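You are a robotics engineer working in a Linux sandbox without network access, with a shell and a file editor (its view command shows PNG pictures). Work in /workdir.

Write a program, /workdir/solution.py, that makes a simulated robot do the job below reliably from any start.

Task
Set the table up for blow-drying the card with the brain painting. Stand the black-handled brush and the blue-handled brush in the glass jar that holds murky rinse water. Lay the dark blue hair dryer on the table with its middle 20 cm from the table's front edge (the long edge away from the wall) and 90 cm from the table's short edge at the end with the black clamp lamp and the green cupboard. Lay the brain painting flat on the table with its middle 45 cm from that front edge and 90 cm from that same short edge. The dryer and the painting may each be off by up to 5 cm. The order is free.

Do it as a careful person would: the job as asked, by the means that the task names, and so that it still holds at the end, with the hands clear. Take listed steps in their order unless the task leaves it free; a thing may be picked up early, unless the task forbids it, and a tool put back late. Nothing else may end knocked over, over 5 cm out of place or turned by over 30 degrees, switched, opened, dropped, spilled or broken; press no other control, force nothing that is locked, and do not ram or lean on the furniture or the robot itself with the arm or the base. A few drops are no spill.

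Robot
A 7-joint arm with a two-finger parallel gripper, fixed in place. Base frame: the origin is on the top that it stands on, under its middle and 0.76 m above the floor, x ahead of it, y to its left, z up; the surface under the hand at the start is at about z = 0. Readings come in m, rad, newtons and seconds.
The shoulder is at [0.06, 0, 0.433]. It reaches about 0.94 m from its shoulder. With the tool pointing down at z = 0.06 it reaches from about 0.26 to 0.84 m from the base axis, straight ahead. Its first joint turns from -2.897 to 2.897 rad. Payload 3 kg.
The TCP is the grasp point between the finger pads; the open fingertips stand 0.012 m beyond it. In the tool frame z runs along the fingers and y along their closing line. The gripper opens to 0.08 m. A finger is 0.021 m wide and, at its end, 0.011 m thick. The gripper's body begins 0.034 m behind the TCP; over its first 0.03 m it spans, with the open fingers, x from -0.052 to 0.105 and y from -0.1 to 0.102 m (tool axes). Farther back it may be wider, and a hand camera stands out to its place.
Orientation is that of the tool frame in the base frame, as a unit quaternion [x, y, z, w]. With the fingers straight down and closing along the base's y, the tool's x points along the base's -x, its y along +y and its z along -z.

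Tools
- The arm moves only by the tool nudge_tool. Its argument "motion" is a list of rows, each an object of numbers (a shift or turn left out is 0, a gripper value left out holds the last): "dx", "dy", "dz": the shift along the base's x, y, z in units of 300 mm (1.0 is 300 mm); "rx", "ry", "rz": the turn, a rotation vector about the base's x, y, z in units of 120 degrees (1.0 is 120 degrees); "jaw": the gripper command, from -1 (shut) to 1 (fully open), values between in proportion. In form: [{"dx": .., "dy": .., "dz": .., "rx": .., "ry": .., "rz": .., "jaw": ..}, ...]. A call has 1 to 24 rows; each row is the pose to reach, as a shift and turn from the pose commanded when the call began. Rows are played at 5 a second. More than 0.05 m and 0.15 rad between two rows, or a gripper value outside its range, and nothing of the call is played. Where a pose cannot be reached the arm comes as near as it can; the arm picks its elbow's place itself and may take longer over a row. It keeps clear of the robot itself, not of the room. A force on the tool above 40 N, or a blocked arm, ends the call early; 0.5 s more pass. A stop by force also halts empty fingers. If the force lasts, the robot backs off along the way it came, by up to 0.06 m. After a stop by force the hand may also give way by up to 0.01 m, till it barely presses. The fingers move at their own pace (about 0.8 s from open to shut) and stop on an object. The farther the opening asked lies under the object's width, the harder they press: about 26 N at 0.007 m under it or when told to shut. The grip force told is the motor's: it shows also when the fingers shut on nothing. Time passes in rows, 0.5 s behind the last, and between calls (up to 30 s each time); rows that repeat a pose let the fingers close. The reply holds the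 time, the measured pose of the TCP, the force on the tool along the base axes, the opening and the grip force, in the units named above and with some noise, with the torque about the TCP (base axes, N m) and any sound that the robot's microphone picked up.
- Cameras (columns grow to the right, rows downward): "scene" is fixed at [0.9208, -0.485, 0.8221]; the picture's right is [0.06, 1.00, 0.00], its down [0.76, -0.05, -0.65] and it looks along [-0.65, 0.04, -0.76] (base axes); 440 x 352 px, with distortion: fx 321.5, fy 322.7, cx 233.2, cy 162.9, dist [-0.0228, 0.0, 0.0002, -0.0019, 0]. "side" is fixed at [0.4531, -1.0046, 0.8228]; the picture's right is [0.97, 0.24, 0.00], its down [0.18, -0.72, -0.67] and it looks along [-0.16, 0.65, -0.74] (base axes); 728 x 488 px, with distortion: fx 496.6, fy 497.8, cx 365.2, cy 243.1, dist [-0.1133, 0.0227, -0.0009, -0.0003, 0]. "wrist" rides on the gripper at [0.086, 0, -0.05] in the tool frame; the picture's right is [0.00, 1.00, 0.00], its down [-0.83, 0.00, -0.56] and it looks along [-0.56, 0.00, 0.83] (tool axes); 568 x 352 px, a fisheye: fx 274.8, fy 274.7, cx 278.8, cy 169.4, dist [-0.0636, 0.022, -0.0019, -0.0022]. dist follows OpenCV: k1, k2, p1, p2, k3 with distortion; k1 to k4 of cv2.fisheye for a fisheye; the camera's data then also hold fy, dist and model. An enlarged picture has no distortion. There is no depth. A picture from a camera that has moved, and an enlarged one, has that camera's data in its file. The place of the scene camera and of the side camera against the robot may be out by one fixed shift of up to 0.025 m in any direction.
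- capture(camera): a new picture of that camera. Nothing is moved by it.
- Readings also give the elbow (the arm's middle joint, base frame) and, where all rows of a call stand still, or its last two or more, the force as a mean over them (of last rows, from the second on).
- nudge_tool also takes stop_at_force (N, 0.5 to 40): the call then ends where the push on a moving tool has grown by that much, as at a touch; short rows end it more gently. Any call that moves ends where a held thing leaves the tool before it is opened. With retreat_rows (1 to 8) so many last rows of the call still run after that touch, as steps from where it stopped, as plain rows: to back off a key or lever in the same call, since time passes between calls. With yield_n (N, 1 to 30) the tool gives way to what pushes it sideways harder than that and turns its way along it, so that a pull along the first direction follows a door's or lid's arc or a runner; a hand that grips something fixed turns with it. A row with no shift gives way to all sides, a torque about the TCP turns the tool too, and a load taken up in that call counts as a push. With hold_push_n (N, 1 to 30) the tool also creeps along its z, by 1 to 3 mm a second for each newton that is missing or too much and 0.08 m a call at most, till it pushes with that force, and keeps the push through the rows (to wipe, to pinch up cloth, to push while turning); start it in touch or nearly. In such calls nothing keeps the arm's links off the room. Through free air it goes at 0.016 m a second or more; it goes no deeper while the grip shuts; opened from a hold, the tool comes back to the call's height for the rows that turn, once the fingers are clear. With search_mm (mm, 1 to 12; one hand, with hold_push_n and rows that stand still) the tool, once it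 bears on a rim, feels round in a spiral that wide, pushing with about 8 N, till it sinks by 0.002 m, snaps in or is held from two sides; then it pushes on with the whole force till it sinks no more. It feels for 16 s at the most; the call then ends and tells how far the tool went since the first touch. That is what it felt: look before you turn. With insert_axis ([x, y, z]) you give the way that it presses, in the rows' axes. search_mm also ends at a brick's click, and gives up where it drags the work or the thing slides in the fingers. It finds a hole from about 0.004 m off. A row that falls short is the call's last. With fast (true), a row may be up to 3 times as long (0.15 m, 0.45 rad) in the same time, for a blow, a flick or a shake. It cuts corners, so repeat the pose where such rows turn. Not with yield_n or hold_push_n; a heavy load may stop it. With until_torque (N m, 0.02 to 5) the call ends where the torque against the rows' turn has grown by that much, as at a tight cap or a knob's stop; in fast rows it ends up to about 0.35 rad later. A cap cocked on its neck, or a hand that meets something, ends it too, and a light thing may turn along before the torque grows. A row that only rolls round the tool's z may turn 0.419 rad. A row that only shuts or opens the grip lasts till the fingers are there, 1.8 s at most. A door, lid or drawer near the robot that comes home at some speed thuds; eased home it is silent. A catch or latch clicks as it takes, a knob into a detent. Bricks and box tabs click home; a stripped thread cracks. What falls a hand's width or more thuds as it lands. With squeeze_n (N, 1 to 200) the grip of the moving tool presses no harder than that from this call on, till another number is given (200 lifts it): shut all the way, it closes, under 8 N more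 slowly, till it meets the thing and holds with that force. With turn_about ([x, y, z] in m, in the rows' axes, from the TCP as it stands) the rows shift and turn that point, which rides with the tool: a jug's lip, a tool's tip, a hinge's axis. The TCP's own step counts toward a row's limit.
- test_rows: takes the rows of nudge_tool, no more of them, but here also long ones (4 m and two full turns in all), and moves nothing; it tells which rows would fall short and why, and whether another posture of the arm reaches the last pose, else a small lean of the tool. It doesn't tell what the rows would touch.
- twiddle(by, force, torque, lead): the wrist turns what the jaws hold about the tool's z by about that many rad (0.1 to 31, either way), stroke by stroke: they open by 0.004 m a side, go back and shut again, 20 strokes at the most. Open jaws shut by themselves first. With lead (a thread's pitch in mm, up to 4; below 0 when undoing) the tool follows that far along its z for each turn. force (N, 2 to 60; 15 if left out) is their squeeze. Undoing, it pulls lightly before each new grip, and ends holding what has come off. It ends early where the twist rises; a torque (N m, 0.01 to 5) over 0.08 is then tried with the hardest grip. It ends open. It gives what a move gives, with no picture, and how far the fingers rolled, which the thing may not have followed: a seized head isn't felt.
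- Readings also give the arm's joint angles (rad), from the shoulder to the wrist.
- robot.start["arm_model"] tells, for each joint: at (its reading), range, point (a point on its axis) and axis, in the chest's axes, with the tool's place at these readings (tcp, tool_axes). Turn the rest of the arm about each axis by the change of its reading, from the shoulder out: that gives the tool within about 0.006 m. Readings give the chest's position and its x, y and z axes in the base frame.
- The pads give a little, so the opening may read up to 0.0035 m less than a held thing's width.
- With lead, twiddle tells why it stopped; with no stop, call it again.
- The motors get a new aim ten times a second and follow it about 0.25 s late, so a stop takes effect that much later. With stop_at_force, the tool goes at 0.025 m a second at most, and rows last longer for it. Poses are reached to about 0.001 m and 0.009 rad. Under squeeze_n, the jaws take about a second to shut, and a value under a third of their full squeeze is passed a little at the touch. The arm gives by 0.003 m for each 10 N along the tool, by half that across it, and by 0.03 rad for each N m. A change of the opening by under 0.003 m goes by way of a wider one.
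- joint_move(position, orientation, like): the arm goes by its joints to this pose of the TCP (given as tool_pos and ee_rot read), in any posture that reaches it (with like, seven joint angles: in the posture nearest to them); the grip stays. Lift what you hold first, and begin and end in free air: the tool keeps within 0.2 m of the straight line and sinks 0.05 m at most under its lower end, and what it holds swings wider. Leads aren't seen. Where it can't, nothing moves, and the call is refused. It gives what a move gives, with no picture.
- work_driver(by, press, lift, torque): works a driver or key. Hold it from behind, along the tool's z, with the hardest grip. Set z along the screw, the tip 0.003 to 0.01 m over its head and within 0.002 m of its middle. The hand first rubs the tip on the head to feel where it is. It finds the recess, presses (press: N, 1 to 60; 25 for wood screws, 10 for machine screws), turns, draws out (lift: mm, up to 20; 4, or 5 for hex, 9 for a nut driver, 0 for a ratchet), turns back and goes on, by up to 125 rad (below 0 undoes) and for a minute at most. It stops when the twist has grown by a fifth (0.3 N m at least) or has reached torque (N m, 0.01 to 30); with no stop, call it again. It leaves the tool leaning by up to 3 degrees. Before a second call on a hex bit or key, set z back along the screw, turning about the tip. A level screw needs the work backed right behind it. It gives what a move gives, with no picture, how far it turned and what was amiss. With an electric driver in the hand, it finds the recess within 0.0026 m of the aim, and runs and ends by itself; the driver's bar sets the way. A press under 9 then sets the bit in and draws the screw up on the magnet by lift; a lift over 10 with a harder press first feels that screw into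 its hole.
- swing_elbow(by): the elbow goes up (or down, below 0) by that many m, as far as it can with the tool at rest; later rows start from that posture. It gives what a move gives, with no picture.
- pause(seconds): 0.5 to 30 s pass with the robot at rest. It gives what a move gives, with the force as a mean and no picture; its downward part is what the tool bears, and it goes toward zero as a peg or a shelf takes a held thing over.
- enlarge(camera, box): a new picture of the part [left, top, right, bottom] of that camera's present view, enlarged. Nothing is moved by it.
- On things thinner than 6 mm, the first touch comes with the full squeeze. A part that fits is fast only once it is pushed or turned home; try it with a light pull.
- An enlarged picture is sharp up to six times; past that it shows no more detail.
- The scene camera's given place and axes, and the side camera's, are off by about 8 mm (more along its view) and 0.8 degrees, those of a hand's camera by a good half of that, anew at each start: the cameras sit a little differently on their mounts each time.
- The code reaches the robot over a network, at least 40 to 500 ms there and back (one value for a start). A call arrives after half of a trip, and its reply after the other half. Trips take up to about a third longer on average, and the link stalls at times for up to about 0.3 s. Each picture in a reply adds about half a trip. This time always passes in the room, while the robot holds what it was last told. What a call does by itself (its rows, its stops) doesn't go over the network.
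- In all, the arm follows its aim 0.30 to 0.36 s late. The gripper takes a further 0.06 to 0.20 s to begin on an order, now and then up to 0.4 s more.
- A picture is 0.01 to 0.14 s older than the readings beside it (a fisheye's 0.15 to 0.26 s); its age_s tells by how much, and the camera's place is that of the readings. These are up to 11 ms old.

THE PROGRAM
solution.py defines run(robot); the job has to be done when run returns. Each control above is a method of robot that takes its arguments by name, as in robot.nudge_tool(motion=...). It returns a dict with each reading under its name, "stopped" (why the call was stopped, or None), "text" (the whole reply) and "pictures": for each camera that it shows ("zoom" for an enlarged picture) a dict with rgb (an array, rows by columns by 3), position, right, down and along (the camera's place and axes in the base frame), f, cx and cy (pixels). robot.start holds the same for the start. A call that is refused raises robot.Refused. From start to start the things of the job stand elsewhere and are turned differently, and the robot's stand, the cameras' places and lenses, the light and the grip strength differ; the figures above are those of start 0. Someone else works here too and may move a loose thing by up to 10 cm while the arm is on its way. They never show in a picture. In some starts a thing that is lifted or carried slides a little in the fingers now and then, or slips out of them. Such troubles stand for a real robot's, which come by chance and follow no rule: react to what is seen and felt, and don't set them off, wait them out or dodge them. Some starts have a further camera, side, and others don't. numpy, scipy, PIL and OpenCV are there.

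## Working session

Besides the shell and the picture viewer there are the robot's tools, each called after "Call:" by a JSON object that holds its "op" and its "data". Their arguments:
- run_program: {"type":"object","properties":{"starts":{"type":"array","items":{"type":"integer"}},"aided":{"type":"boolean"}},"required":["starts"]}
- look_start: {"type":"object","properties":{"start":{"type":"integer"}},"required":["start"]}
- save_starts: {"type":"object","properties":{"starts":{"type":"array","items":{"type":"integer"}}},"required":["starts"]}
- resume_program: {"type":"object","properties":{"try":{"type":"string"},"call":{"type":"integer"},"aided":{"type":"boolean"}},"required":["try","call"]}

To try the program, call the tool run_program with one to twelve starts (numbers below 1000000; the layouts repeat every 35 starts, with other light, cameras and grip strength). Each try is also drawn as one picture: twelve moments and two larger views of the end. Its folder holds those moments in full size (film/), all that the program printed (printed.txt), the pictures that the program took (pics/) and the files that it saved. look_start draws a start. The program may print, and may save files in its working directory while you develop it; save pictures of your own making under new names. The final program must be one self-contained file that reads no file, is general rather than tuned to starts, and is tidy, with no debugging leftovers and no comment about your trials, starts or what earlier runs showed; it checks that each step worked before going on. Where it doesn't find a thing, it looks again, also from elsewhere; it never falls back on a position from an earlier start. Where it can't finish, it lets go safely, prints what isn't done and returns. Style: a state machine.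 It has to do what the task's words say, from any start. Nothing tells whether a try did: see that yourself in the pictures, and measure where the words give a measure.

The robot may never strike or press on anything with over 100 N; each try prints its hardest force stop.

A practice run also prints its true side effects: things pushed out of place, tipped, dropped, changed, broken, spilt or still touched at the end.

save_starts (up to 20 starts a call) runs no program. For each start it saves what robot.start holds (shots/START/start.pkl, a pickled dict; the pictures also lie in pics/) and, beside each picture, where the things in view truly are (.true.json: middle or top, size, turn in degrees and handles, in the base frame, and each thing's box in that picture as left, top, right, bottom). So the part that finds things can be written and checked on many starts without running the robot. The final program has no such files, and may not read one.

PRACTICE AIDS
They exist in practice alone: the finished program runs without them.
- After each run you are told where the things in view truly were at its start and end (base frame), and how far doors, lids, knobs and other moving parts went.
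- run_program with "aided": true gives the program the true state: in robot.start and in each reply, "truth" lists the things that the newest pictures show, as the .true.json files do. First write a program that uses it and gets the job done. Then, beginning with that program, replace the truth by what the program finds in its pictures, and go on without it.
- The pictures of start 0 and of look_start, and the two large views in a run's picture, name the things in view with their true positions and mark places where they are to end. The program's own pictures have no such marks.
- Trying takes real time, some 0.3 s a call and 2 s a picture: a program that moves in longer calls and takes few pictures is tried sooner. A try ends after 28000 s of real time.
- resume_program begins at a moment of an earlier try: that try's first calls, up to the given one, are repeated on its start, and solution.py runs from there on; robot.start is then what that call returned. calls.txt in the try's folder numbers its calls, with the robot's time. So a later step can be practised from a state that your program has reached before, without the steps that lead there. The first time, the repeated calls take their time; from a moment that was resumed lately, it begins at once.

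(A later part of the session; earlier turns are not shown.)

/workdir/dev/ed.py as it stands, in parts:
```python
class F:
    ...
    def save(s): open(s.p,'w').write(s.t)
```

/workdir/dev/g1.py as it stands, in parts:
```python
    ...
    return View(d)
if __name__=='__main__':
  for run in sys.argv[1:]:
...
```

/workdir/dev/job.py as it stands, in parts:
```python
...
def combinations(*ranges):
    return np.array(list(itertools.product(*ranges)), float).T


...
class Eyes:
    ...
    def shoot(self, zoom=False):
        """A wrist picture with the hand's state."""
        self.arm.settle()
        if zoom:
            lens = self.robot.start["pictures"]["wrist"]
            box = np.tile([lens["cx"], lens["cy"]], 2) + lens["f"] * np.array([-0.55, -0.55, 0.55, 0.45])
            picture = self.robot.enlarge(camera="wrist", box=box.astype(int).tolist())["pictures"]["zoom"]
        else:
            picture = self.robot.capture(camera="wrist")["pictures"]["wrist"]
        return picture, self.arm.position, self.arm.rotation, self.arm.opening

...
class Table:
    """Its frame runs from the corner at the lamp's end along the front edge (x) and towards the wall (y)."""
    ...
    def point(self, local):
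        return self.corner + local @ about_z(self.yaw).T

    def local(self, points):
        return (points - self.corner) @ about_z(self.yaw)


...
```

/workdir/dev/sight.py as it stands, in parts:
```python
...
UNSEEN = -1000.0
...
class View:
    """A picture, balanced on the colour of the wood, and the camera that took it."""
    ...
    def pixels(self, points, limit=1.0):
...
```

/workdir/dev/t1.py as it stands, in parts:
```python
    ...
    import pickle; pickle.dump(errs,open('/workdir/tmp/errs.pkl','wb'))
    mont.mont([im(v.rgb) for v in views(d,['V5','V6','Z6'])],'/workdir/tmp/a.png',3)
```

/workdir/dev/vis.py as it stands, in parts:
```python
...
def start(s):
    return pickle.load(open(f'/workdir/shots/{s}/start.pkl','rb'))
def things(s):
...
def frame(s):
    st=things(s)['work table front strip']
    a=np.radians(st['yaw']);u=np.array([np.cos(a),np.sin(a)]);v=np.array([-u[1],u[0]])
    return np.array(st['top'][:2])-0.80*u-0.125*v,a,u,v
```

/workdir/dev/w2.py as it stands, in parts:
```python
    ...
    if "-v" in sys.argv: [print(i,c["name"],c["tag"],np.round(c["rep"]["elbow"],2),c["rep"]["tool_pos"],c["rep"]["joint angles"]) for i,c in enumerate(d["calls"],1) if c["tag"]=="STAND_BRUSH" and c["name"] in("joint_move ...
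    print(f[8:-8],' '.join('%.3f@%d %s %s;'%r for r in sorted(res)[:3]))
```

```bash
cd /workdir/dev; cat > l1.py <<'E'
import vis,os,sys
from job import *
from PIL import Image
def table(s):
    o,a,u,v=vis.frame(s); return Table(np.array([*o,0]),a)
def box(T,lo,hi):
    c=combinations(*zip(lo,hi)).T
    return [T.point(np.linspace(a,b,12)) for a,b in itertools.combinations(c,2) if (a!=b).sum()==1]
def tile(s,cam,models,centre=(0.45,0.76,0.48),half=0.24):
    st=vis.start(s); v=View(st['pictures'][cam]); T=table(s); c=T.point(np.array(centre)); p=v.pixels(c[None],1.3)[0]
    h=v.lens['f']*half/np.linalg.norm(c-v.place); k=200/h
    M=np.array([[k,0,200-k*p[0]],[0,k,200-k*p[1]]]); im=cv2.warpAffine(st['pictures'][cam]['rgb'],M,(400,400),flags=cv2.INTER_CUBIC)
    for e in models(T):
        q=v.pixels(e,1.3)
        if (q!=UNSEEN).all(): cv2.polylines(im,[((q-p)*k+200).astype(np.int32)],False,(0,255,0),1)
    cv2.putText(im,'%d %s %s'%(s,cam,np.round(T.local(v.place),2)),(4,14),0,0.45,(255,0,0)); return im
def models(T): return box(T,(0.415,0.645,0.413),(0.565,0.725,0.431))+box(T,(0.893,0.738,0.433),(1.043,0.818,0.451))
if __name__=='__main__':
    R=[]
    for s in sorted(int(x) for x in os.listdir('/workdir/shots')):
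        st=vis.start(s)
        for cam in ('scene','side'):
            if cam not in st['pictures']: continue
            v=View(st['pictures'][cam]); p=v.pixels(table(s).point(np.array([[0.49,0.685,0.42],[0.45,0.8,0.6]]))); H,W=v.rgb.shape[:2]
            R.append((min(p[0,0],p[0,1],W-p[0,0],H-p[0,1])/v.lens['f']+0.5*min(p[1,0],p[1,1],W-p[1,0],H-p[1,1])/v.lens['f'],s,cam))
    R=sorted(R)[::-1][:12]; print(R)
    ims=[tile(s,c,models) for _,s,c in R]
    Image.fromarray(np.vstack([np.hstack(ims[i:i+4]) for i in (0,4,8)])).save('/workdir/tmp/a.png')
E
python3 l1.py
```

```text
[(np.float32(0.45537645), 238, 'side'), (np.float32(0.455128), 214, 'side'), (np.float32(0.3620305), 215, 'side'), (np.float32(0.353722), 32, 'side'), (np.float32(0.3440999), 229, 'side'), (np.float32(0.32848296), 253, 'side'), (np.float32(0.3236112), 222, 'side'), (np.float32(0.3216643), 9, 'side'), (np.float32(0.3127699), 33, 'side'), (np.float32(0.30651462), 257, 'side'), (np.float32(0.3052943), 254, 'side'), (np.float32(0.30333284), 208, 'side')]
```

View /workdir/tmp/a.png

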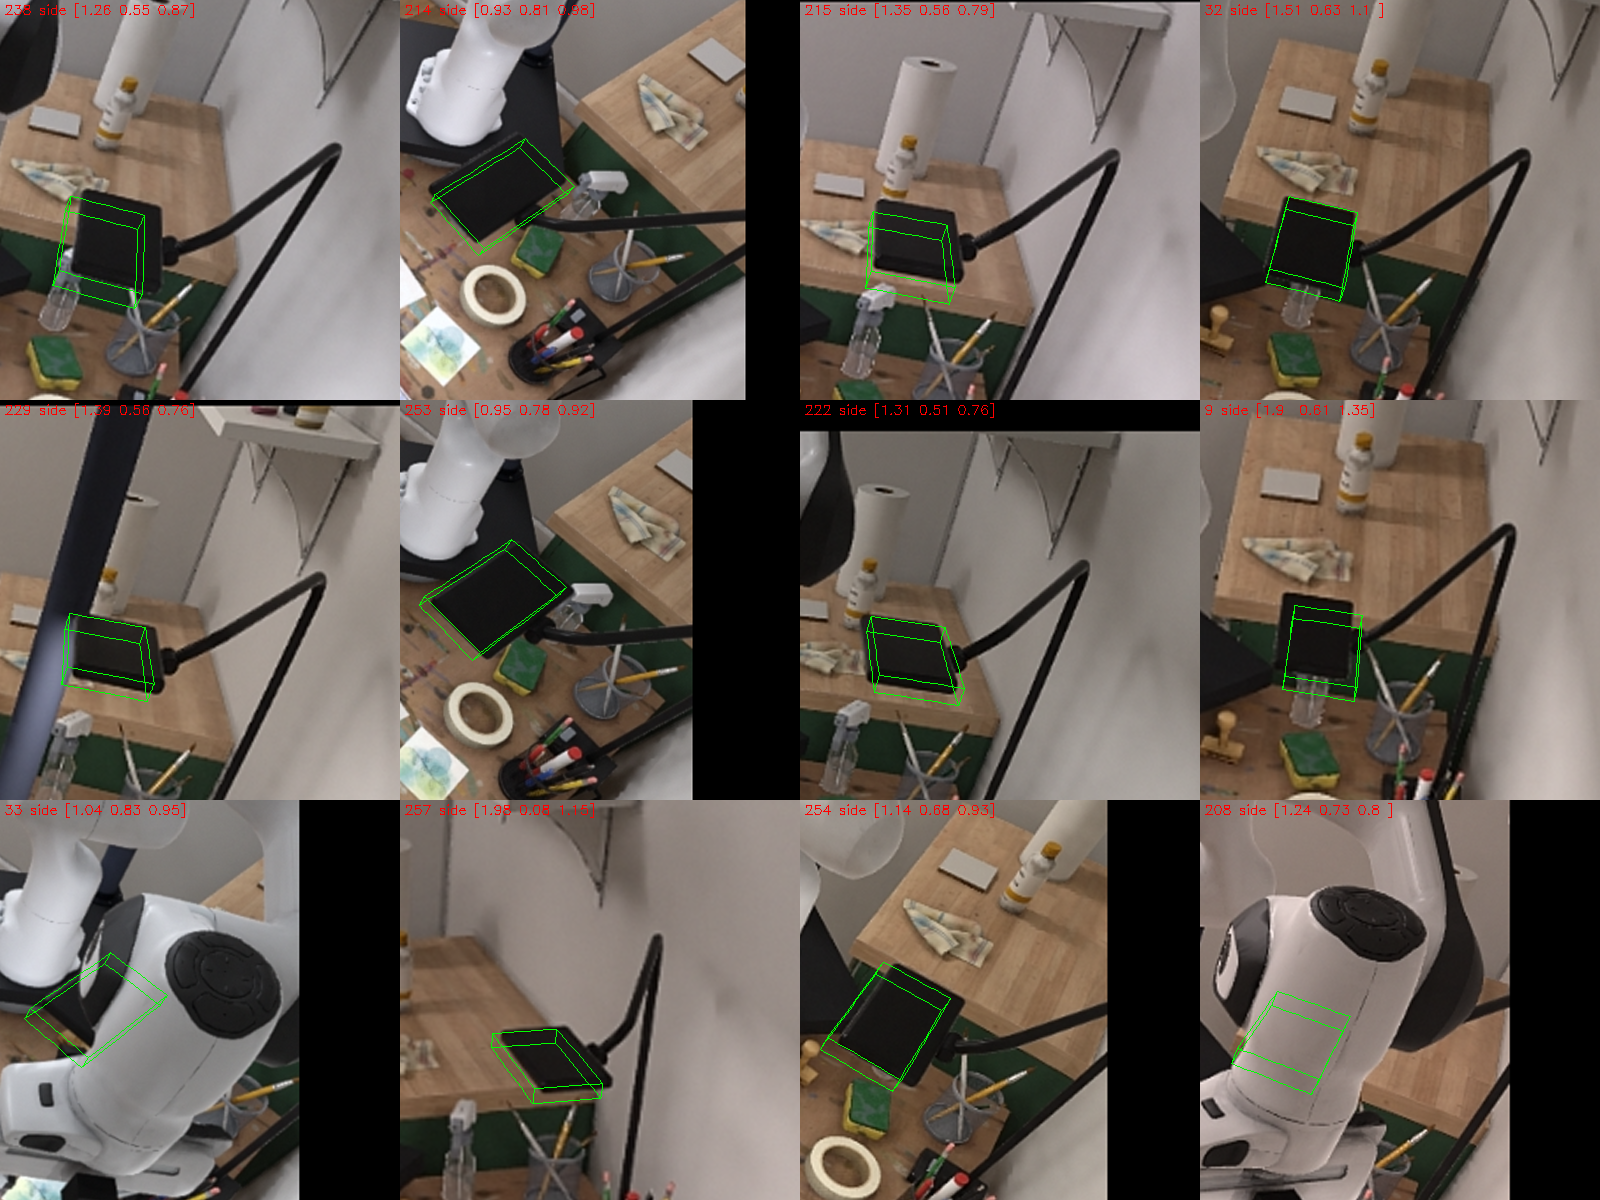

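```bash
cd /workdir; md5sum solution.py tmp/sol_v10.py; wc -l solution.py dev/sight.py dev/job.py; ls runs | tail -15
```

```text
0ca4bff531d3696383a1ba790a177896  solution.py
0ca4bff531d3696383a1ba790a177896  tmp/sol_v10.py
  1509 solution.py
   501 dev/sight.py
  1008 dev/job.py
  3018 total
039_start380
039_start381
039_start383
040_start387
040_start388
040_start390
040_start396
040_start397
040_start398
040_start399
040_start400
040_start406
040_start407
040_start409
040_start411
```

```bash
cd /workdir; sed -n 1,520p dev/job.py
```

```text
from sight import *
# BEGIN
DOWN = np.diag([-1.0, 1.0, -1.0])
CAMERA = np.array([0.086, 0.0, -0.05])
CAMERA_TILT = np.radians(30)
PINCH = np.array([0.0, 0.0, 0.009])
OPEN, BRUSH_OPENING = 0.08, 0.026
FETCH_OPENINGS = (0.018, 0.012, 0.007)
PINCH_ROLL = np.radians(15)
LIMB_RADIUS, EASY_REACH = 0.07, 0.78
FOREARM = ((0.0, 0.0), (0.0, 0.06), (0.07, 0.06), (0.13, 0.04), (0.19, 0.015), (0.25, 0.0), (0.31, 0.0), (0.37, 0.0))
HAND = np.array([[(-0.02, -0.103, -0.075), (0.02, 0.103, -0.034)],
                 [(-0.028, -0.1, -0.12), (0.028, 0.1, -0.075)],
                 [(-0.054, -0.03, -0.083), (-0.02, 0.03, -0.047)],
                 [(0.02, -0.014, -0.085), (0.112, 0.014, -0.051)],
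                 [(-0.045, -0.045, -0.23), (0.045, 0.045, -0.12)]])
FINGER = np.array([[(-0.0105, 0.0, -0.015), (0.0105, 0.013, 0.012)],
                   [(-0.0105, 0.0, -0.034), (0.0105, 0.026, -0.015)]])
PLATE = np.array([(-0.19, -0.11, 0.07), (0.125, -0.11, 0.07), (0.125, 0.195, 0.07), (-0.19, 0.195, 0.07)])
COLUMN = np.array([(0.06, 0.0, z, 0.09) for z in np.linspace(0.14, 0.45, 6)])
NOTHING = np.zeros((0, 4))


class Failure(Exception):
    """A step did not work out."""


def combinations(*ranges):
    return np.array(list(itertools.product(*ranges)), float).T


def tool(yaw, tilt=0.0, flip=0.0, roll=0.0):
    """Tool rotations with the fingers tilted from straight down towards the yaw; the camera trails unless flipped."""
    yaw, tilt, flip, roll = np.broadcast_arrays(yaw, tilt, flip, roll)
    return Rotation.from_euler("ZXY", np.stack([yaw, roll, -tilt], -1)).as_matrix() @ about_z(np.pi * flip) @ DOWN


def spheres(start, end, radius, count):
    """A row of spheres (x, y, z, radius), the form in which all obstacles are kept."""
    return np.column_stack([np.linspace(start, end, count), np.broadcast_to(radius, count)])


def placed(shape, position, rotation):
    """A shape of spheres at a pose, or at each of an array of poses."""
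    centres = position[..., None, :] + shape[:, :3] @ np.swapaxes(rotation, -1, -2)
    return np.concatenate([centres, np.broadcast_to(shape[:, 3:], (*centres.shape[:-1], 1))], -1)


def as_seen(shape, sighting):
    return placed(shape, sighting.place, about_z(sighting.yaw))


def gap(shapes, obstacles):
    """The least distance of each shape from the obstacles."""
    flat = shapes.reshape(-1, 4)
    distances = (cdist(flat[:, :3], obstacles[:, :3]) - obstacles[:, 3]).min(1, initial=1.0) - flat[:, 3]
    return distances.reshape(shapes.shape[:-1]).min(-1, initial=1.0)


def hand_gap(positions, rotations, boxes, obstacles):
    """The least distance of the hand's boxes from the obstacles, at each pose."""
    local = (obstacles[..., :3] - positions[..., None, :]) @ rotations
    distances = [np.linalg.norm(local - local.clip(low, high), axis=-1) for low, high in boxes]
    return (np.min(distances, 0) - obstacles[..., 3]).min(-1, initial=1.0)


def hand_height(positions, rotations, boxes):
    """The height of the lowest corner of the hand's boxes, at each pose."""
    return positions[:, 2] + (boxes * rotations[:, None, None, 2]).min(2).sum(2).min(1)


def finger_boxes(opening):
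    finger = FINGER + [0.0, opening / 2, 0.0]
    return np.concatenate([finger, np.sort(finger * [1, -1, 1], 1)])


def hand_boxes(opening):
    return np.concatenate([HAND, finger_boxes(opening)])


def pinching(spots, rotations, opening):
    """Tool positions with the fingertips on the table, on either side of a brush that lies at the spot."""
    corners = combinations((-0.008, 0.008), (-opening / 2 - 0.008, opening / 2 + 0.008), [0.013])
    height = -(rotations[..., 2, :] @ corners).min(-1, keepdims=True)
    return spots * FLAT + 0.004 * UP + (height - 0.004) / rotations[..., 2, 2:] * rotations[..., 2]


def looking_over(positions, rotations):
    """Tool positions from which the wrist camera sees the whole of a brush that is to be pinched."""
    return positions + 0.13 * UP + 0.05 * rotations[..., 0] * FLAT


class Kinematics:
    """The arm's model, for arrays of postures."""

    def __init__(self, start):
        model = start["arm_model"]
        chest, frame = np.array(start["chest position"]), np.array(start["chest axes"])
        self.zero = np.array(model["at"])
        self.low, self.high = np.array(model["range"]).T
        self.pivots = chest + model["point"] @ frame
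        self.axes = unit(model["axis"] @ frame)
        self.tcp = chest + model["tcp"] @ frame
        self.tool = Rotation.from_matrix((model["tool_axes"] @ frame).T).as_matrix()

    def forward(self, joints):
        rotation, shift = np.tile(np.eye(3), (len(joints), 1, 1)), np.zeros((len(joints), 3))
        pivots, axes = [], []
        for pivot, axis, angle in zip(self.pivots, self.axes, (joints - self.zero).T):
            pivots.append(rotation @ pivot + shift)
            axes.append(rotation @ axis)
            rotation = rotation @ Rotation.from_rotvec(angle[:, None] * axis).as_matrix()
            shift = pivots[-1] - rotation @ pivot
        return rotation @ self.tcp + shift, rotation @ self.tool, np.stack(pivots, 1), np.stack(axes, 1)

    def solve(self, positions, rotations, joints, steps=30):
        """Postures near the given ones that reach the poses, and whether they do."""
        low, high = self.low + 0.06, self.high - 0.06
        for _ in range(steps):
            at, facing, pivots, axes = self.forward(joints)
            error = np.hstack([positions - at, 0.3 * Rotation.from_matrix(rotations @ facing.mT).as_rotvec()])
            jacobian = np.concatenate([np.cross(axes, at[:, None] - pivots), 0.3 * axes], 2)
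            for _ in range(2):
                step = (jacobian @ np.linalg.solve(jacobian.mT @ jacobian + 3e-4 * np.eye(6), error[..., None]))[..., 0]
                jacobian = jacobian * ~((joints <= low) & (step < 0) | (joints >= high) & (step > 0))[..., None]
            joints = np.clip(joints + step / np.maximum(np.abs(step).max(1, keepdims=True) / 0.4, 1), low, high)
        return joints, np.linalg.norm(error, axis=1) < 0.002

    def seeds(self, positions, rotations, swing):
        """Elbow-up postures that face the poses, with the elbow swung aside."""
        azimuth = np.arctan2(*(positions - self.pivots[0]).T[1::-1])
        yaw = np.arctan2(-rotations[:, 0, 1], rotations[:, 1, 1])
        middle = (self.low[6] + self.high[6]) / 2
        return np.column_stack(np.broadcast_arrays(
            azimuth - 0.8 * swing, 0.4, swing, 1.8, 0.0, 0.8, middle + wrap(azimuth - yaw - middle)))

    def strain(self, joints):
        """A cost for being near a joint's limit, stretched out or swung aside."""
        room = np.minimum(joints - self.low, self.high - joints)
        return 3 * (0.3 - room).clip(0).sum(1) + 2 * (0.8 - joints[:, 3]).clip(0) + 0.3 * np.abs(joints[:, 2])

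    def limbs(self, joints):
        """Spheres along the arm: the wide elbow, the forearm with its bulge on one side, and the wrist."""
        at, facing, pivots, axes = self.forward(joints)
        centres = np.stack([pivots[:, 2] - 0.06 * axes[:, 2],
                            *(pivots[:, 3] + side * axes[:, 3] for side in (-0.045, 0.045)),
                            *(pivots[:, 5] - back * axes[:, 4] + side * axes[:, 5] for back, side in FOREARM),
                            *(at - back * facing[:, :, 2] for back in (0.1, 0.17, 0.23))], 1)
        return np.concatenate([centres, np.full((*centres.shape[:2], 1), LIMB_RADIUS)], -1)


class Arm:
    """The robot's motions, with its latest readings."""

    def __init__(self, robot):
        self.robot = robot
        self.read(robot.start)

    def read(self, reply):
        self.position = np.array(reply["tool_pos"])
        self.rotation = Rotation.from_quat(reply["ee_rot"]).as_matrix()
        self.joints = np.array(reply["joint angles"])
        self.opening = reply["opening"]
        self.at_rest = False
        return reply.get("stopped")

    def play(self, position, rotation, step, **options):
        """Move along a straight line; the reason if the motion was stopped."""
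        shift, turn = position - self.position, Rotation.from_matrix(rotation @ self.rotation.T).as_rotvec()
        count = int(max(np.linalg.norm(shift) / step, np.linalg.norm(turn) / (4 * step))) + 1
        row = np.concatenate([shift / 0.3, turn / np.radians(120)]) / count
        for done in range(0, count, 22):
            rows = np.minimum(np.arange(1, min(count - done, 22) + 3), min(count - done, 22))[:, None] * row
            motion = [dict(zip(("dx", "dy", "dz", "rx", "ry", "rz"), values)) for values in rows.tolist()]
            stopped = self.read(self.robot.nudge_tool(motion=motion, **options))
            if stopped:
                return stopped
        return None

    def move(self, position, rotation=None, step=0.03, **options):
        stopped = self.play(position, self.rotation if rotation is None else rotation, step, **options)
        if stopped or np.linalg.norm(position - self.position) > 0.015:
            raise Failure(f"a motion ended early ({stopped or 'out of reach'})")

    def feel(self, position, force, slack, step=0.012):
        """Move gently till the position or a touch; a touch that comes early is felt for a second time."""
        for _ in range(2):
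            self.play(position, self.rotation, step, stop_at_force=force)
            if np.linalg.norm(position - self.position) < slack:
                return
        raise Failure("the hand met something on its way")

    def touch_down(self, position):
        """Set the fingertips on the table, which they should meet at the position."""
        if self.position[2] > position[2] + 0.01:
            self.feel(position + 0.007 * UP, 4, 0.004)
        self.feel(position - 0.003 * UP, 3, 0.0055, step=0.0015)

    def swing(self, position, rotation, joints):
        stopped = self.read(self.robot.joint_move(
            position=position.tolist(), orientation=Rotation.from_matrix(rotation).as_quat().tolist(),
            like=joints.tolist()))
        if stopped:
            raise Failure(f"a motion ended early ({stopped})")

    def grip(self, opening):
        self.read(self.robot.nudge_tool(motion=[{"jaw": 2 * opening / OPEN - 1}] * 3))

    def settle(self):
        if not self.at_rest:
            self.read(self.robot.pause(seconds=0.5))
        self.at_rest = True


class Eyes:
    """The wrist and scene cameras, corrected by their errors of pose once these are known."""

    def __init__(self, robot, arm):
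        self.robot, self.arm = robot, arm
        self.wrist_error = self.scene_error = np.zeros(6)

    def shoot(self, zoom=False):
        """A wrist picture with the hand's state."""
        self.arm.settle()
        if zoom:
            lens = self.robot.start["pictures"]["wrist"]
            box = np.tile([lens["cx"], lens["cy"]], 2) + lens["f"] * np.array([-0.55, -0.55, 0.55, 0.45])
            picture = self.robot.enlarge(camera="wrist", box=box.astype(int).tolist())["pictures"]["zoom"]
        else:
            picture = self.robot.capture(camera="wrist")["pictures"]["wrist"]
        return picture, self.arm.position, self.arm.rotation, self.arm.opening

    def develop(self, shot):
        view = View(shot[0], self.wrist_error)
        view.hide_own_hand(*shot[1:])
        return view

    def wrist(self, zoom=False):
        return self.develop(self.shoot(zoom))

    def overview(self):
        return View(self.robot.start["pictures"]["scene"], self.scene_error)

    def scene(self, centre, radius):
        """The scene camera's enlarged view of a region, without the hand and its nearer finger."""
        self.arm.settle()
        whole = self.overview()
        pixel, half = whole.pixels(centre[None])[0], whole.lens["f"] * radius / np.linalg.norm(centre - whole.place)
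        box = np.concatenate([pixel - half, pixel + half]).clip(0, np.tile(whole.rgb.shape[1::-1], 2))
        reply = self.robot.enlarge(camera="scene", box=box.astype(int).tolist())
        view = View(reply["pictures"]["zoom"], self.scene_error)
        side = np.sign((view.place - self.arm.position) @ self.arm.rotation[:, 1])
        for low, high in np.concatenate([HAND, (FINGER + [0.0, self.arm.opening / 2, 0.0]) * [1, side, 1]]):
            view.hide(self.arm.position + combinations(*zip(low, high)).T @ self.arm.rotation.T)
        return view


@dataclass
class Table:
    """Its frame runs from the corner at the lamp's end along the front edge (x) and towards the wall (y)."""
    corner: np.ndarray
    yaw: float

    def point(self, local):
        return self.corner + local @ about_z(self.yaw).T

    def local(self, points):
        return (points - self.corner) @ about_z(self.yaw)


DRYER_GOAL, CARD_GOAL = np.array([0.90, 0.20, 0.0]), np.array([0.90, 0.45, 0.0])
DRYER_MIDDLE = np.array([0.0, -0.065, 0.0])
DRYER_GRIP = np.array([-0.033, 0.0, BARREL_HEIGHT])
WALL_SIDE = ((0.85, 0.1), (0.85, 0.27), (0.81, 0.44), (0.745, 0.62), (0.745, 0.75))
LAMP_HEAD = ((0.44, 0.685, 0.42), (0.54, 0.685, 0.42))


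def brush_shape(brush, radius):
    return spheres((brush.butt, 0.0, 0.004), (brush.tip, 0.0, 0.004), radius, 32)


def dryer_shape(side):
    x = np.linspace(-0.1, 0.085, 14)
    barrel = spheres((x[0], 0, 0), (x[-1], 0, 0), np.interp(x, BARREL_X, BARREL_RADIUS) + 0.001, len(x))
    return np.vstack([barrel, spheres(*DRYER_HANDLE, 0.02, 7)]) * [1, side, 1, 1] + [0, 0, BARREL_HEIGHT, 0]


class Scene:
    """What has been seen of the table and the things on it; None or absent where a thing has not been found."""

    def __init__(self):
        self.table = self.jar = self.dryer = self.card = None
        self.lying, self.standing, self.cord = {}, {}, NOTHING

    def fixtures(self):
        """The robot's plate and column, and the lamps and things along the wall."""
        rows = [COLUMN, *(spheres(a, b, 0.03, 12) for a, b in zip(PLATE, np.roll(PLATE, 1, 0)))]
        if self.table:
            rows += [spheres(*self.table.point([(0.2, *row), (1.4, *row)]), 0.1, 16) for row in WALL_SIDE]
            rows.append(spheres(*self.table.point(LAMP_HEAD), 0.07, 4))
        return np.vstack(rows)

    def jar_spheres(self):
        if not self.jar:
            return NOTHING
        rim = np.column_stack([JAR_MOUTH * heading(CIRCLE) + (JAR_HEIGHT - 0.005) * UP, np.full(len(CIRCLE), 0.005)])
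        return np.vstack([rim, spheres(0 * UP, 0.07 * UP, JAR_RADIUS, 6)]) + [*self.jar.place, 0]

    def standing_spheres(self):
        return np.vstack([NOTHING, *(spheres(*ends, 0.005, 20) for ends in self.standing.values())])

    def dryer_spheres(self):
        return as_seen(dryer_shape(self.dryer.side), self.dryer) if self.dryer else NOTHING

    def lying_spheres(self, brushes, radius):
        return np.vstack([NOTHING, *(as_seen(brush_shape(brush, radius), self.lying[brush]) for brush in brushes)])

    def flat_spheres(self, but=None):
        """The room around the card and the lying brushes."""
        card = [*self.card.place, 0.07] if self.card else NOTHING
        return np.vstack([card, self.lying_spheres(self.lying.keys() - {but}, 0.04)])

    def touches_cord(self, brush):
        return gap(self.lying_spheres([brush], 0.016), self.cord) < 0

    def obstacles(self, with_dryer=True):
        return np.vstack([self.fixtures(), self.jar_spheres(), self.standing_spheres(),
                          self.dryer_spheres() if with_dryer else NOTHING])

    def dryer_is_placed(self, tolerance):
        if not self.dryer:
            return False
        middle = self.dryer.place + about_z(self.dryer.yaw) @ (self.dryer.side * DRYER_MIDDLE)
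        return np.linalg.norm(self.table.local(middle) - DRYER_GOAL) < tolerance

    def card_is_placed(self, tolerance):
        return bool(self.card) and np.linalg.norm(self.table.local(self.card.place) - CARD_GOAL) < tolerance

    def remaining(self, tolerance):
        """The parts of the job that are not seen to be done."""
        parts = {f"the {brush.name} does not stand in the jar": brush in self.standing for brush in BRUSHES}
        parts["the hair dryer is not at its place"] = self.dryer_is_placed(tolerance)
        parts["the brain painting is not at its place"] = self.card_is_placed(tolerance)
        return [part for part, done in parts.items() if not done]


@dataclass
class Path:
    """Tool poses to pass through, the posture for the first, and the parameters that they were made from."""
    positions: np.ndarray
    rotations: np.ndarray
    joints: np.ndarray
    choice: np.ndarray


@dataclass
class Hold:
    """A brush in the fingers: how far its tip is ahead of them, and in which direction of the tool's frame."""
    brush: Brush
    ahead: float
    direction: np.ndarray

    @property
    def tip(self):
        return PINCH + self.ahead * self.direction

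    def spheres(self):
        return spheres(self.tip, self.tip - self.brush.length * self.direction, 0.005, 12)


class Planner:
    """Chooses the cheapest of many candidate motions that the arm can make without touching anything."""

    def __init__(self, kinematics, arm, scene):
        self.kinematics, self.arm, self.scene = kinematics, arm, scene
        self.random = np.random.default_rng(0)
        self.variety = 0.0

    def clearance(self, joints, opening, obstacles):
        positions, rotations, _, _ = self.kinematics.forward(joints)
        limbs = self.kinematics.limbs(joints)
        return np.min([hand_gap(positions, rotations, hand_boxes(opening), obstacles), gap(limbs, obstacles),
                       hand_height(positions, rotations, HAND) + 0.003, limbs[..., 2].min(1) - LIMB_RADIUS], 0)

    def can_pinch(self, spots, rotation):
        """Whether the arm could come to take a brush at each of the spots."""
        rotations = np.tile(rotation, (len(spots), 1, 1))
        positions = pinching(spots, rotations, BRUSH_OPENING)
        joints, reached = self.kinematics.solve(positions, rotations, self.kinematics.seeds(positions, rotations, 0.0))
        return reached & (self.clearance(joints, BRUSH_OPENING, self.scene.obstacles()) > 0.015)

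    def best_path(self, choices, costs, positions, rotations, opening, obstacles, margin=0.008):
        """The positions and rotations are lists of waypoints, each with one entry per candidate."""
        positions, rotations = np.stack(positions, 1), np.stack(rotations, 1)
        costs = costs + self.variety * self.random.random(len(costs))
        order = np.argsort(costs)[:min(np.isfinite(costs).sum(), 2400)]
        best, lowest = None, np.inf
        for begin in range(0, len(order), 120):
            if costs[order[begin]] + 1 > lowest:
                break
            index, swing = combinations(order[begin:begin + 120], (0.0, -0.7, 0.7))
            index = index.astype(int)
            seeds = self.kinematics.seeds(positions[index, 0], rotations[index, 0], swing)
            first = joints = self.kinematics.solve(positions[index, 0], rotations[index, 0], seeds)[0]
            strain = np.zeros(len(index))
            for k in range(positions.shape[1]):
                joints, reached = self.kinematics.solve(positions[index, k], rotations[index, k], joints, steps=8)
                free = reached & (self.clearance(joints, opening, obstacles) > margin)
                strain = np.maximum(strain, self.kinematics.strain(joints))
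                index, first, joints, strain = index[free], first[free], joints[free], strain[free]
                if not len(index):
                    break
            else:
                total = costs[index] + strain + 0.15 * np.linalg.norm(first - self.arm.joints, axis=1)
                if total.min() < lowest:
                    lowest, pick = total.min(), index[total.argmin()]
                    best = Path(positions[pick], rotations[pick], first[total.argmin()], choices[:, pick])
        return best

    def route(self, goal, load):
        """Postures from the present one to the goal, in a line that bulges away from obstacles if it has to."""
        line = np.linspace(self.arm.joints, goal, 17)
        positions, rotations, _, _ = self.kinematics.forward(line)
        bulge = np.sqrt(np.sin(np.linspace(0, np.pi, len(line))))[:, None]
        aside = (0, -0.08, 0.08, -0.16, 0.16)
        detours = combinations(aside, aside, (0, 0.06, 0.12, 0.2, -0.06)).T
        obstacles = self.scene.obstacles()
        best, widest = None, 0.005
        for detour in sorted(detours, key=np.linalg.norm):
            joints = line
            if detour.any():
                joints, _ = self.kinematics.solve(positions + bulge * detour, rotations, line, steps=8)
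            at, facing, _, _ = self.kinematics.forward(joints)
            carried = placed(load, at, facing)
            room = np.min([self.clearance(joints, self.arm.opening, obstacles), gap(carried, obstacles),
                           hand_height(at, facing, hand_boxes(OPEN)) - 0.06,
                           carried[..., 2].min(1, initial=1.0) - 0.05], 0)
            if len(load):
                room = np.minimum(room, self.scene.table.local(carried[..., :3].mean(1))[:, 1] + 0.02)
            if room[1:-1].min() > widest:
                widest = room[1:-1].min()
                stride = int(np.clip(14 / (np.abs(goal - line[0]).max() + 0.01), 2, 4 if detour.any() else 16))
                best = joints[stride:-1:stride]
            if best is not None and widest > min(0.04, room[0], room[-1]) - 0.005:
                break
        if best is None:
            raise Failure("there is no free way for the arm")
        return best

    def viewpoint(self, spot, distance, yaws, slant):
        """A pose from which the wrist camera looks at the spot, about that far off the vertical."""
        yaw, off = choices = combinations(yaws, np.radians([0, -15, 15, -30, 30]))
        sight = heading(yaw) * np.sin(slant + off)[:, None] - UP * np.cos(slant + off)[:, None]
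        rotations = tool(yaw, slant + off - CAMERA_TILT)
        positions = spot - distance * sight - rotations @ CAMERA
        return self.best_path(choices, 4 * np.abs(off), [positions], [rotations], OPEN, self.scene.obstacles(), 0.04)

    def snagging(self, positions, rotations, opening):
        """A cost for fingers that come near the dryer's cord."""
        return 5 * ramp(hand_gap(positions, rotations, finger_boxes(opening), self.scene.cord), 0.006, 0.0)

    def brush_grasp(self, brush, with_dryer=True):
        """A pen grip near the butt, so that the bristles can reach the bottom of the jar."""
        seen = self.scene.lying[brush]
        flip, tilt, skew, reach = choices = combinations(
            (0, 1), np.radians([10, 18, 0]), np.radians([0, -15, 15]), (0.036, 0.045, 0.056, 0.07))
        rotations = tool(seen.yaw + skew, tilt, flip)
        spots = seen.place + (brush.butt + reach)[:, None] * heading(seen.yaw)
        grasps = pinching(spots, rotations, BRUSH_OPENING)
        costs = (6 * np.abs(tilt - np.radians(8)) + 4 * np.abs(skew) + 40 * np.abs(reach - 0.25 * brush.length)
                 + self.snagging(grasps, rotations, BRUSH_OPENING))
        positions = [looking_over(grasps, rotations), *(grasps + rise * UP for rise in (0.13, 0.08, 0.04, 0.0))]
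        obstacles = self.scene.obstacles(with_dryer)
        return self.best_path(choices, costs, positions, [rotations] * 5, BRUSH_OPENING, obstacles)

    def brush_draws(self, brush):
        """The best shifts of a lying brush to where it can be grasped, clear of the cord, and their costs."""
        scene, seen = self.scene, self.scene.lying[brush]
        way, distance = combinations(CIRCLE[::2], (0.05, 0.09, 0.13, 0.17))
        shifts = distance[:, None] * heading(seen.yaw + way)
        swept = placed(brush_shape(brush, 0.01), seen.place + np.linspace(0, shifts, 6, axis=1), about_z(seen.yaw))
        room = gap(swept, np.vstack([scene.obstacles(), scene.flat_spheres(but=brush)]))
        slack = gap(swept, scene.cord)
        across = scene.table.local(swept[:, -1, :, :3])[..., 1]
        free = ((room[:, 1:].min(1) > np.minimum(0.0, room[:, 0])) & (slack[:, -1] > 0.01)
                & (across.min(1) > 0.03) & (across.max(1) < 0.55))
        grips = seen.place + (brush.butt + 0.045) * heading(seen.yaw) + shifts
        free &= self.can_pinch(grips, tool(seen.yaw)) | self.can_pinch(grips, tool(seen.yaw, flip=1))
        reach = np.linalg.norm(swept[:, -1, 0, :3] - self.kinematics.pivots[0], axis=1)
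        costs = (6 * distance + 30 * (reach - 0.84).clip(0) + ramp(slack[:, -1], 0.03, 0.01)
                 + 3 * ramp(slack[:, 1:], 0.005, 0.0).mean(1) * np.abs(np.sin(way)))
        best = np.flatnonzero(free)[np.argsort(costs[free])[:10]]
        return costs[best], shifts[best]

    def brush_fetch(self, brush):
        """Pinch the brush, at the thick of its handle if possible, and draw it along the table."""
        seen = self.scene.lying[brush]
        draw_costs, draws = self.brush_draws(brush)
        if not len(draws):
            return None
        draw, flip, tilt, roll, along = choices = combinations(
            range(len(draws)), (0, 1), np.radians([0, -10, 10, -20, 20, -35, 35]),
            np.radians([0, -10, 10, -14, 14, -18, 18]),
            (0.0, -0.015, 0.03, -0.045, brush.butt + 0.04, brush.butt + 0.02))
        shifts = draws[draw.astype(int)]
        rotations = tool(seen.yaw, tilt, flip, roll)
        grasps = pinching(seen.place + along[:, None] * heading(seen.yaw), rotations, FETCH_OPENINGS[0])
        track = np.linspace(grasps, grasps + shifts, 3)
        costs = (draw_costs[draw.astype(int)] + 2 * np.abs(tilt) + np.abs(roll) * (8 + 400 * np.abs(along))
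                 + 15 * np.abs(along) + 3 * (np.abs(roll) > PINCH_ROLL)
                 + self.snagging(grasps, rotations, FETCH_OPENINGS[0]))
        positions = [looking_over(grasps, rotations), grasps + 0.13 * UP, *track, track[-1] + 0.13 * UP]
        return self.best_path(choices, costs, positions, [rotations] * 6, BRUSH_OPENING, self.scene.obstacles())

    def insertion(self, hold, jar, camera):
        """Above the jar, down into it and away, with the held brush side-on to the scene camera and in its sight."""
        scene = self.scene
        yaw, lean, aside, depth = choices = combinations(
            CIRCLE, np.radians([15, 5, 25]), (0.0, -0.013, 0.013), (0.018, 0.035, 0.05))
        rotations = tool(yaw, np.arcsin(hold.direction[2]) + lean - np.pi / 2, hold.direction[0] > 0)
```

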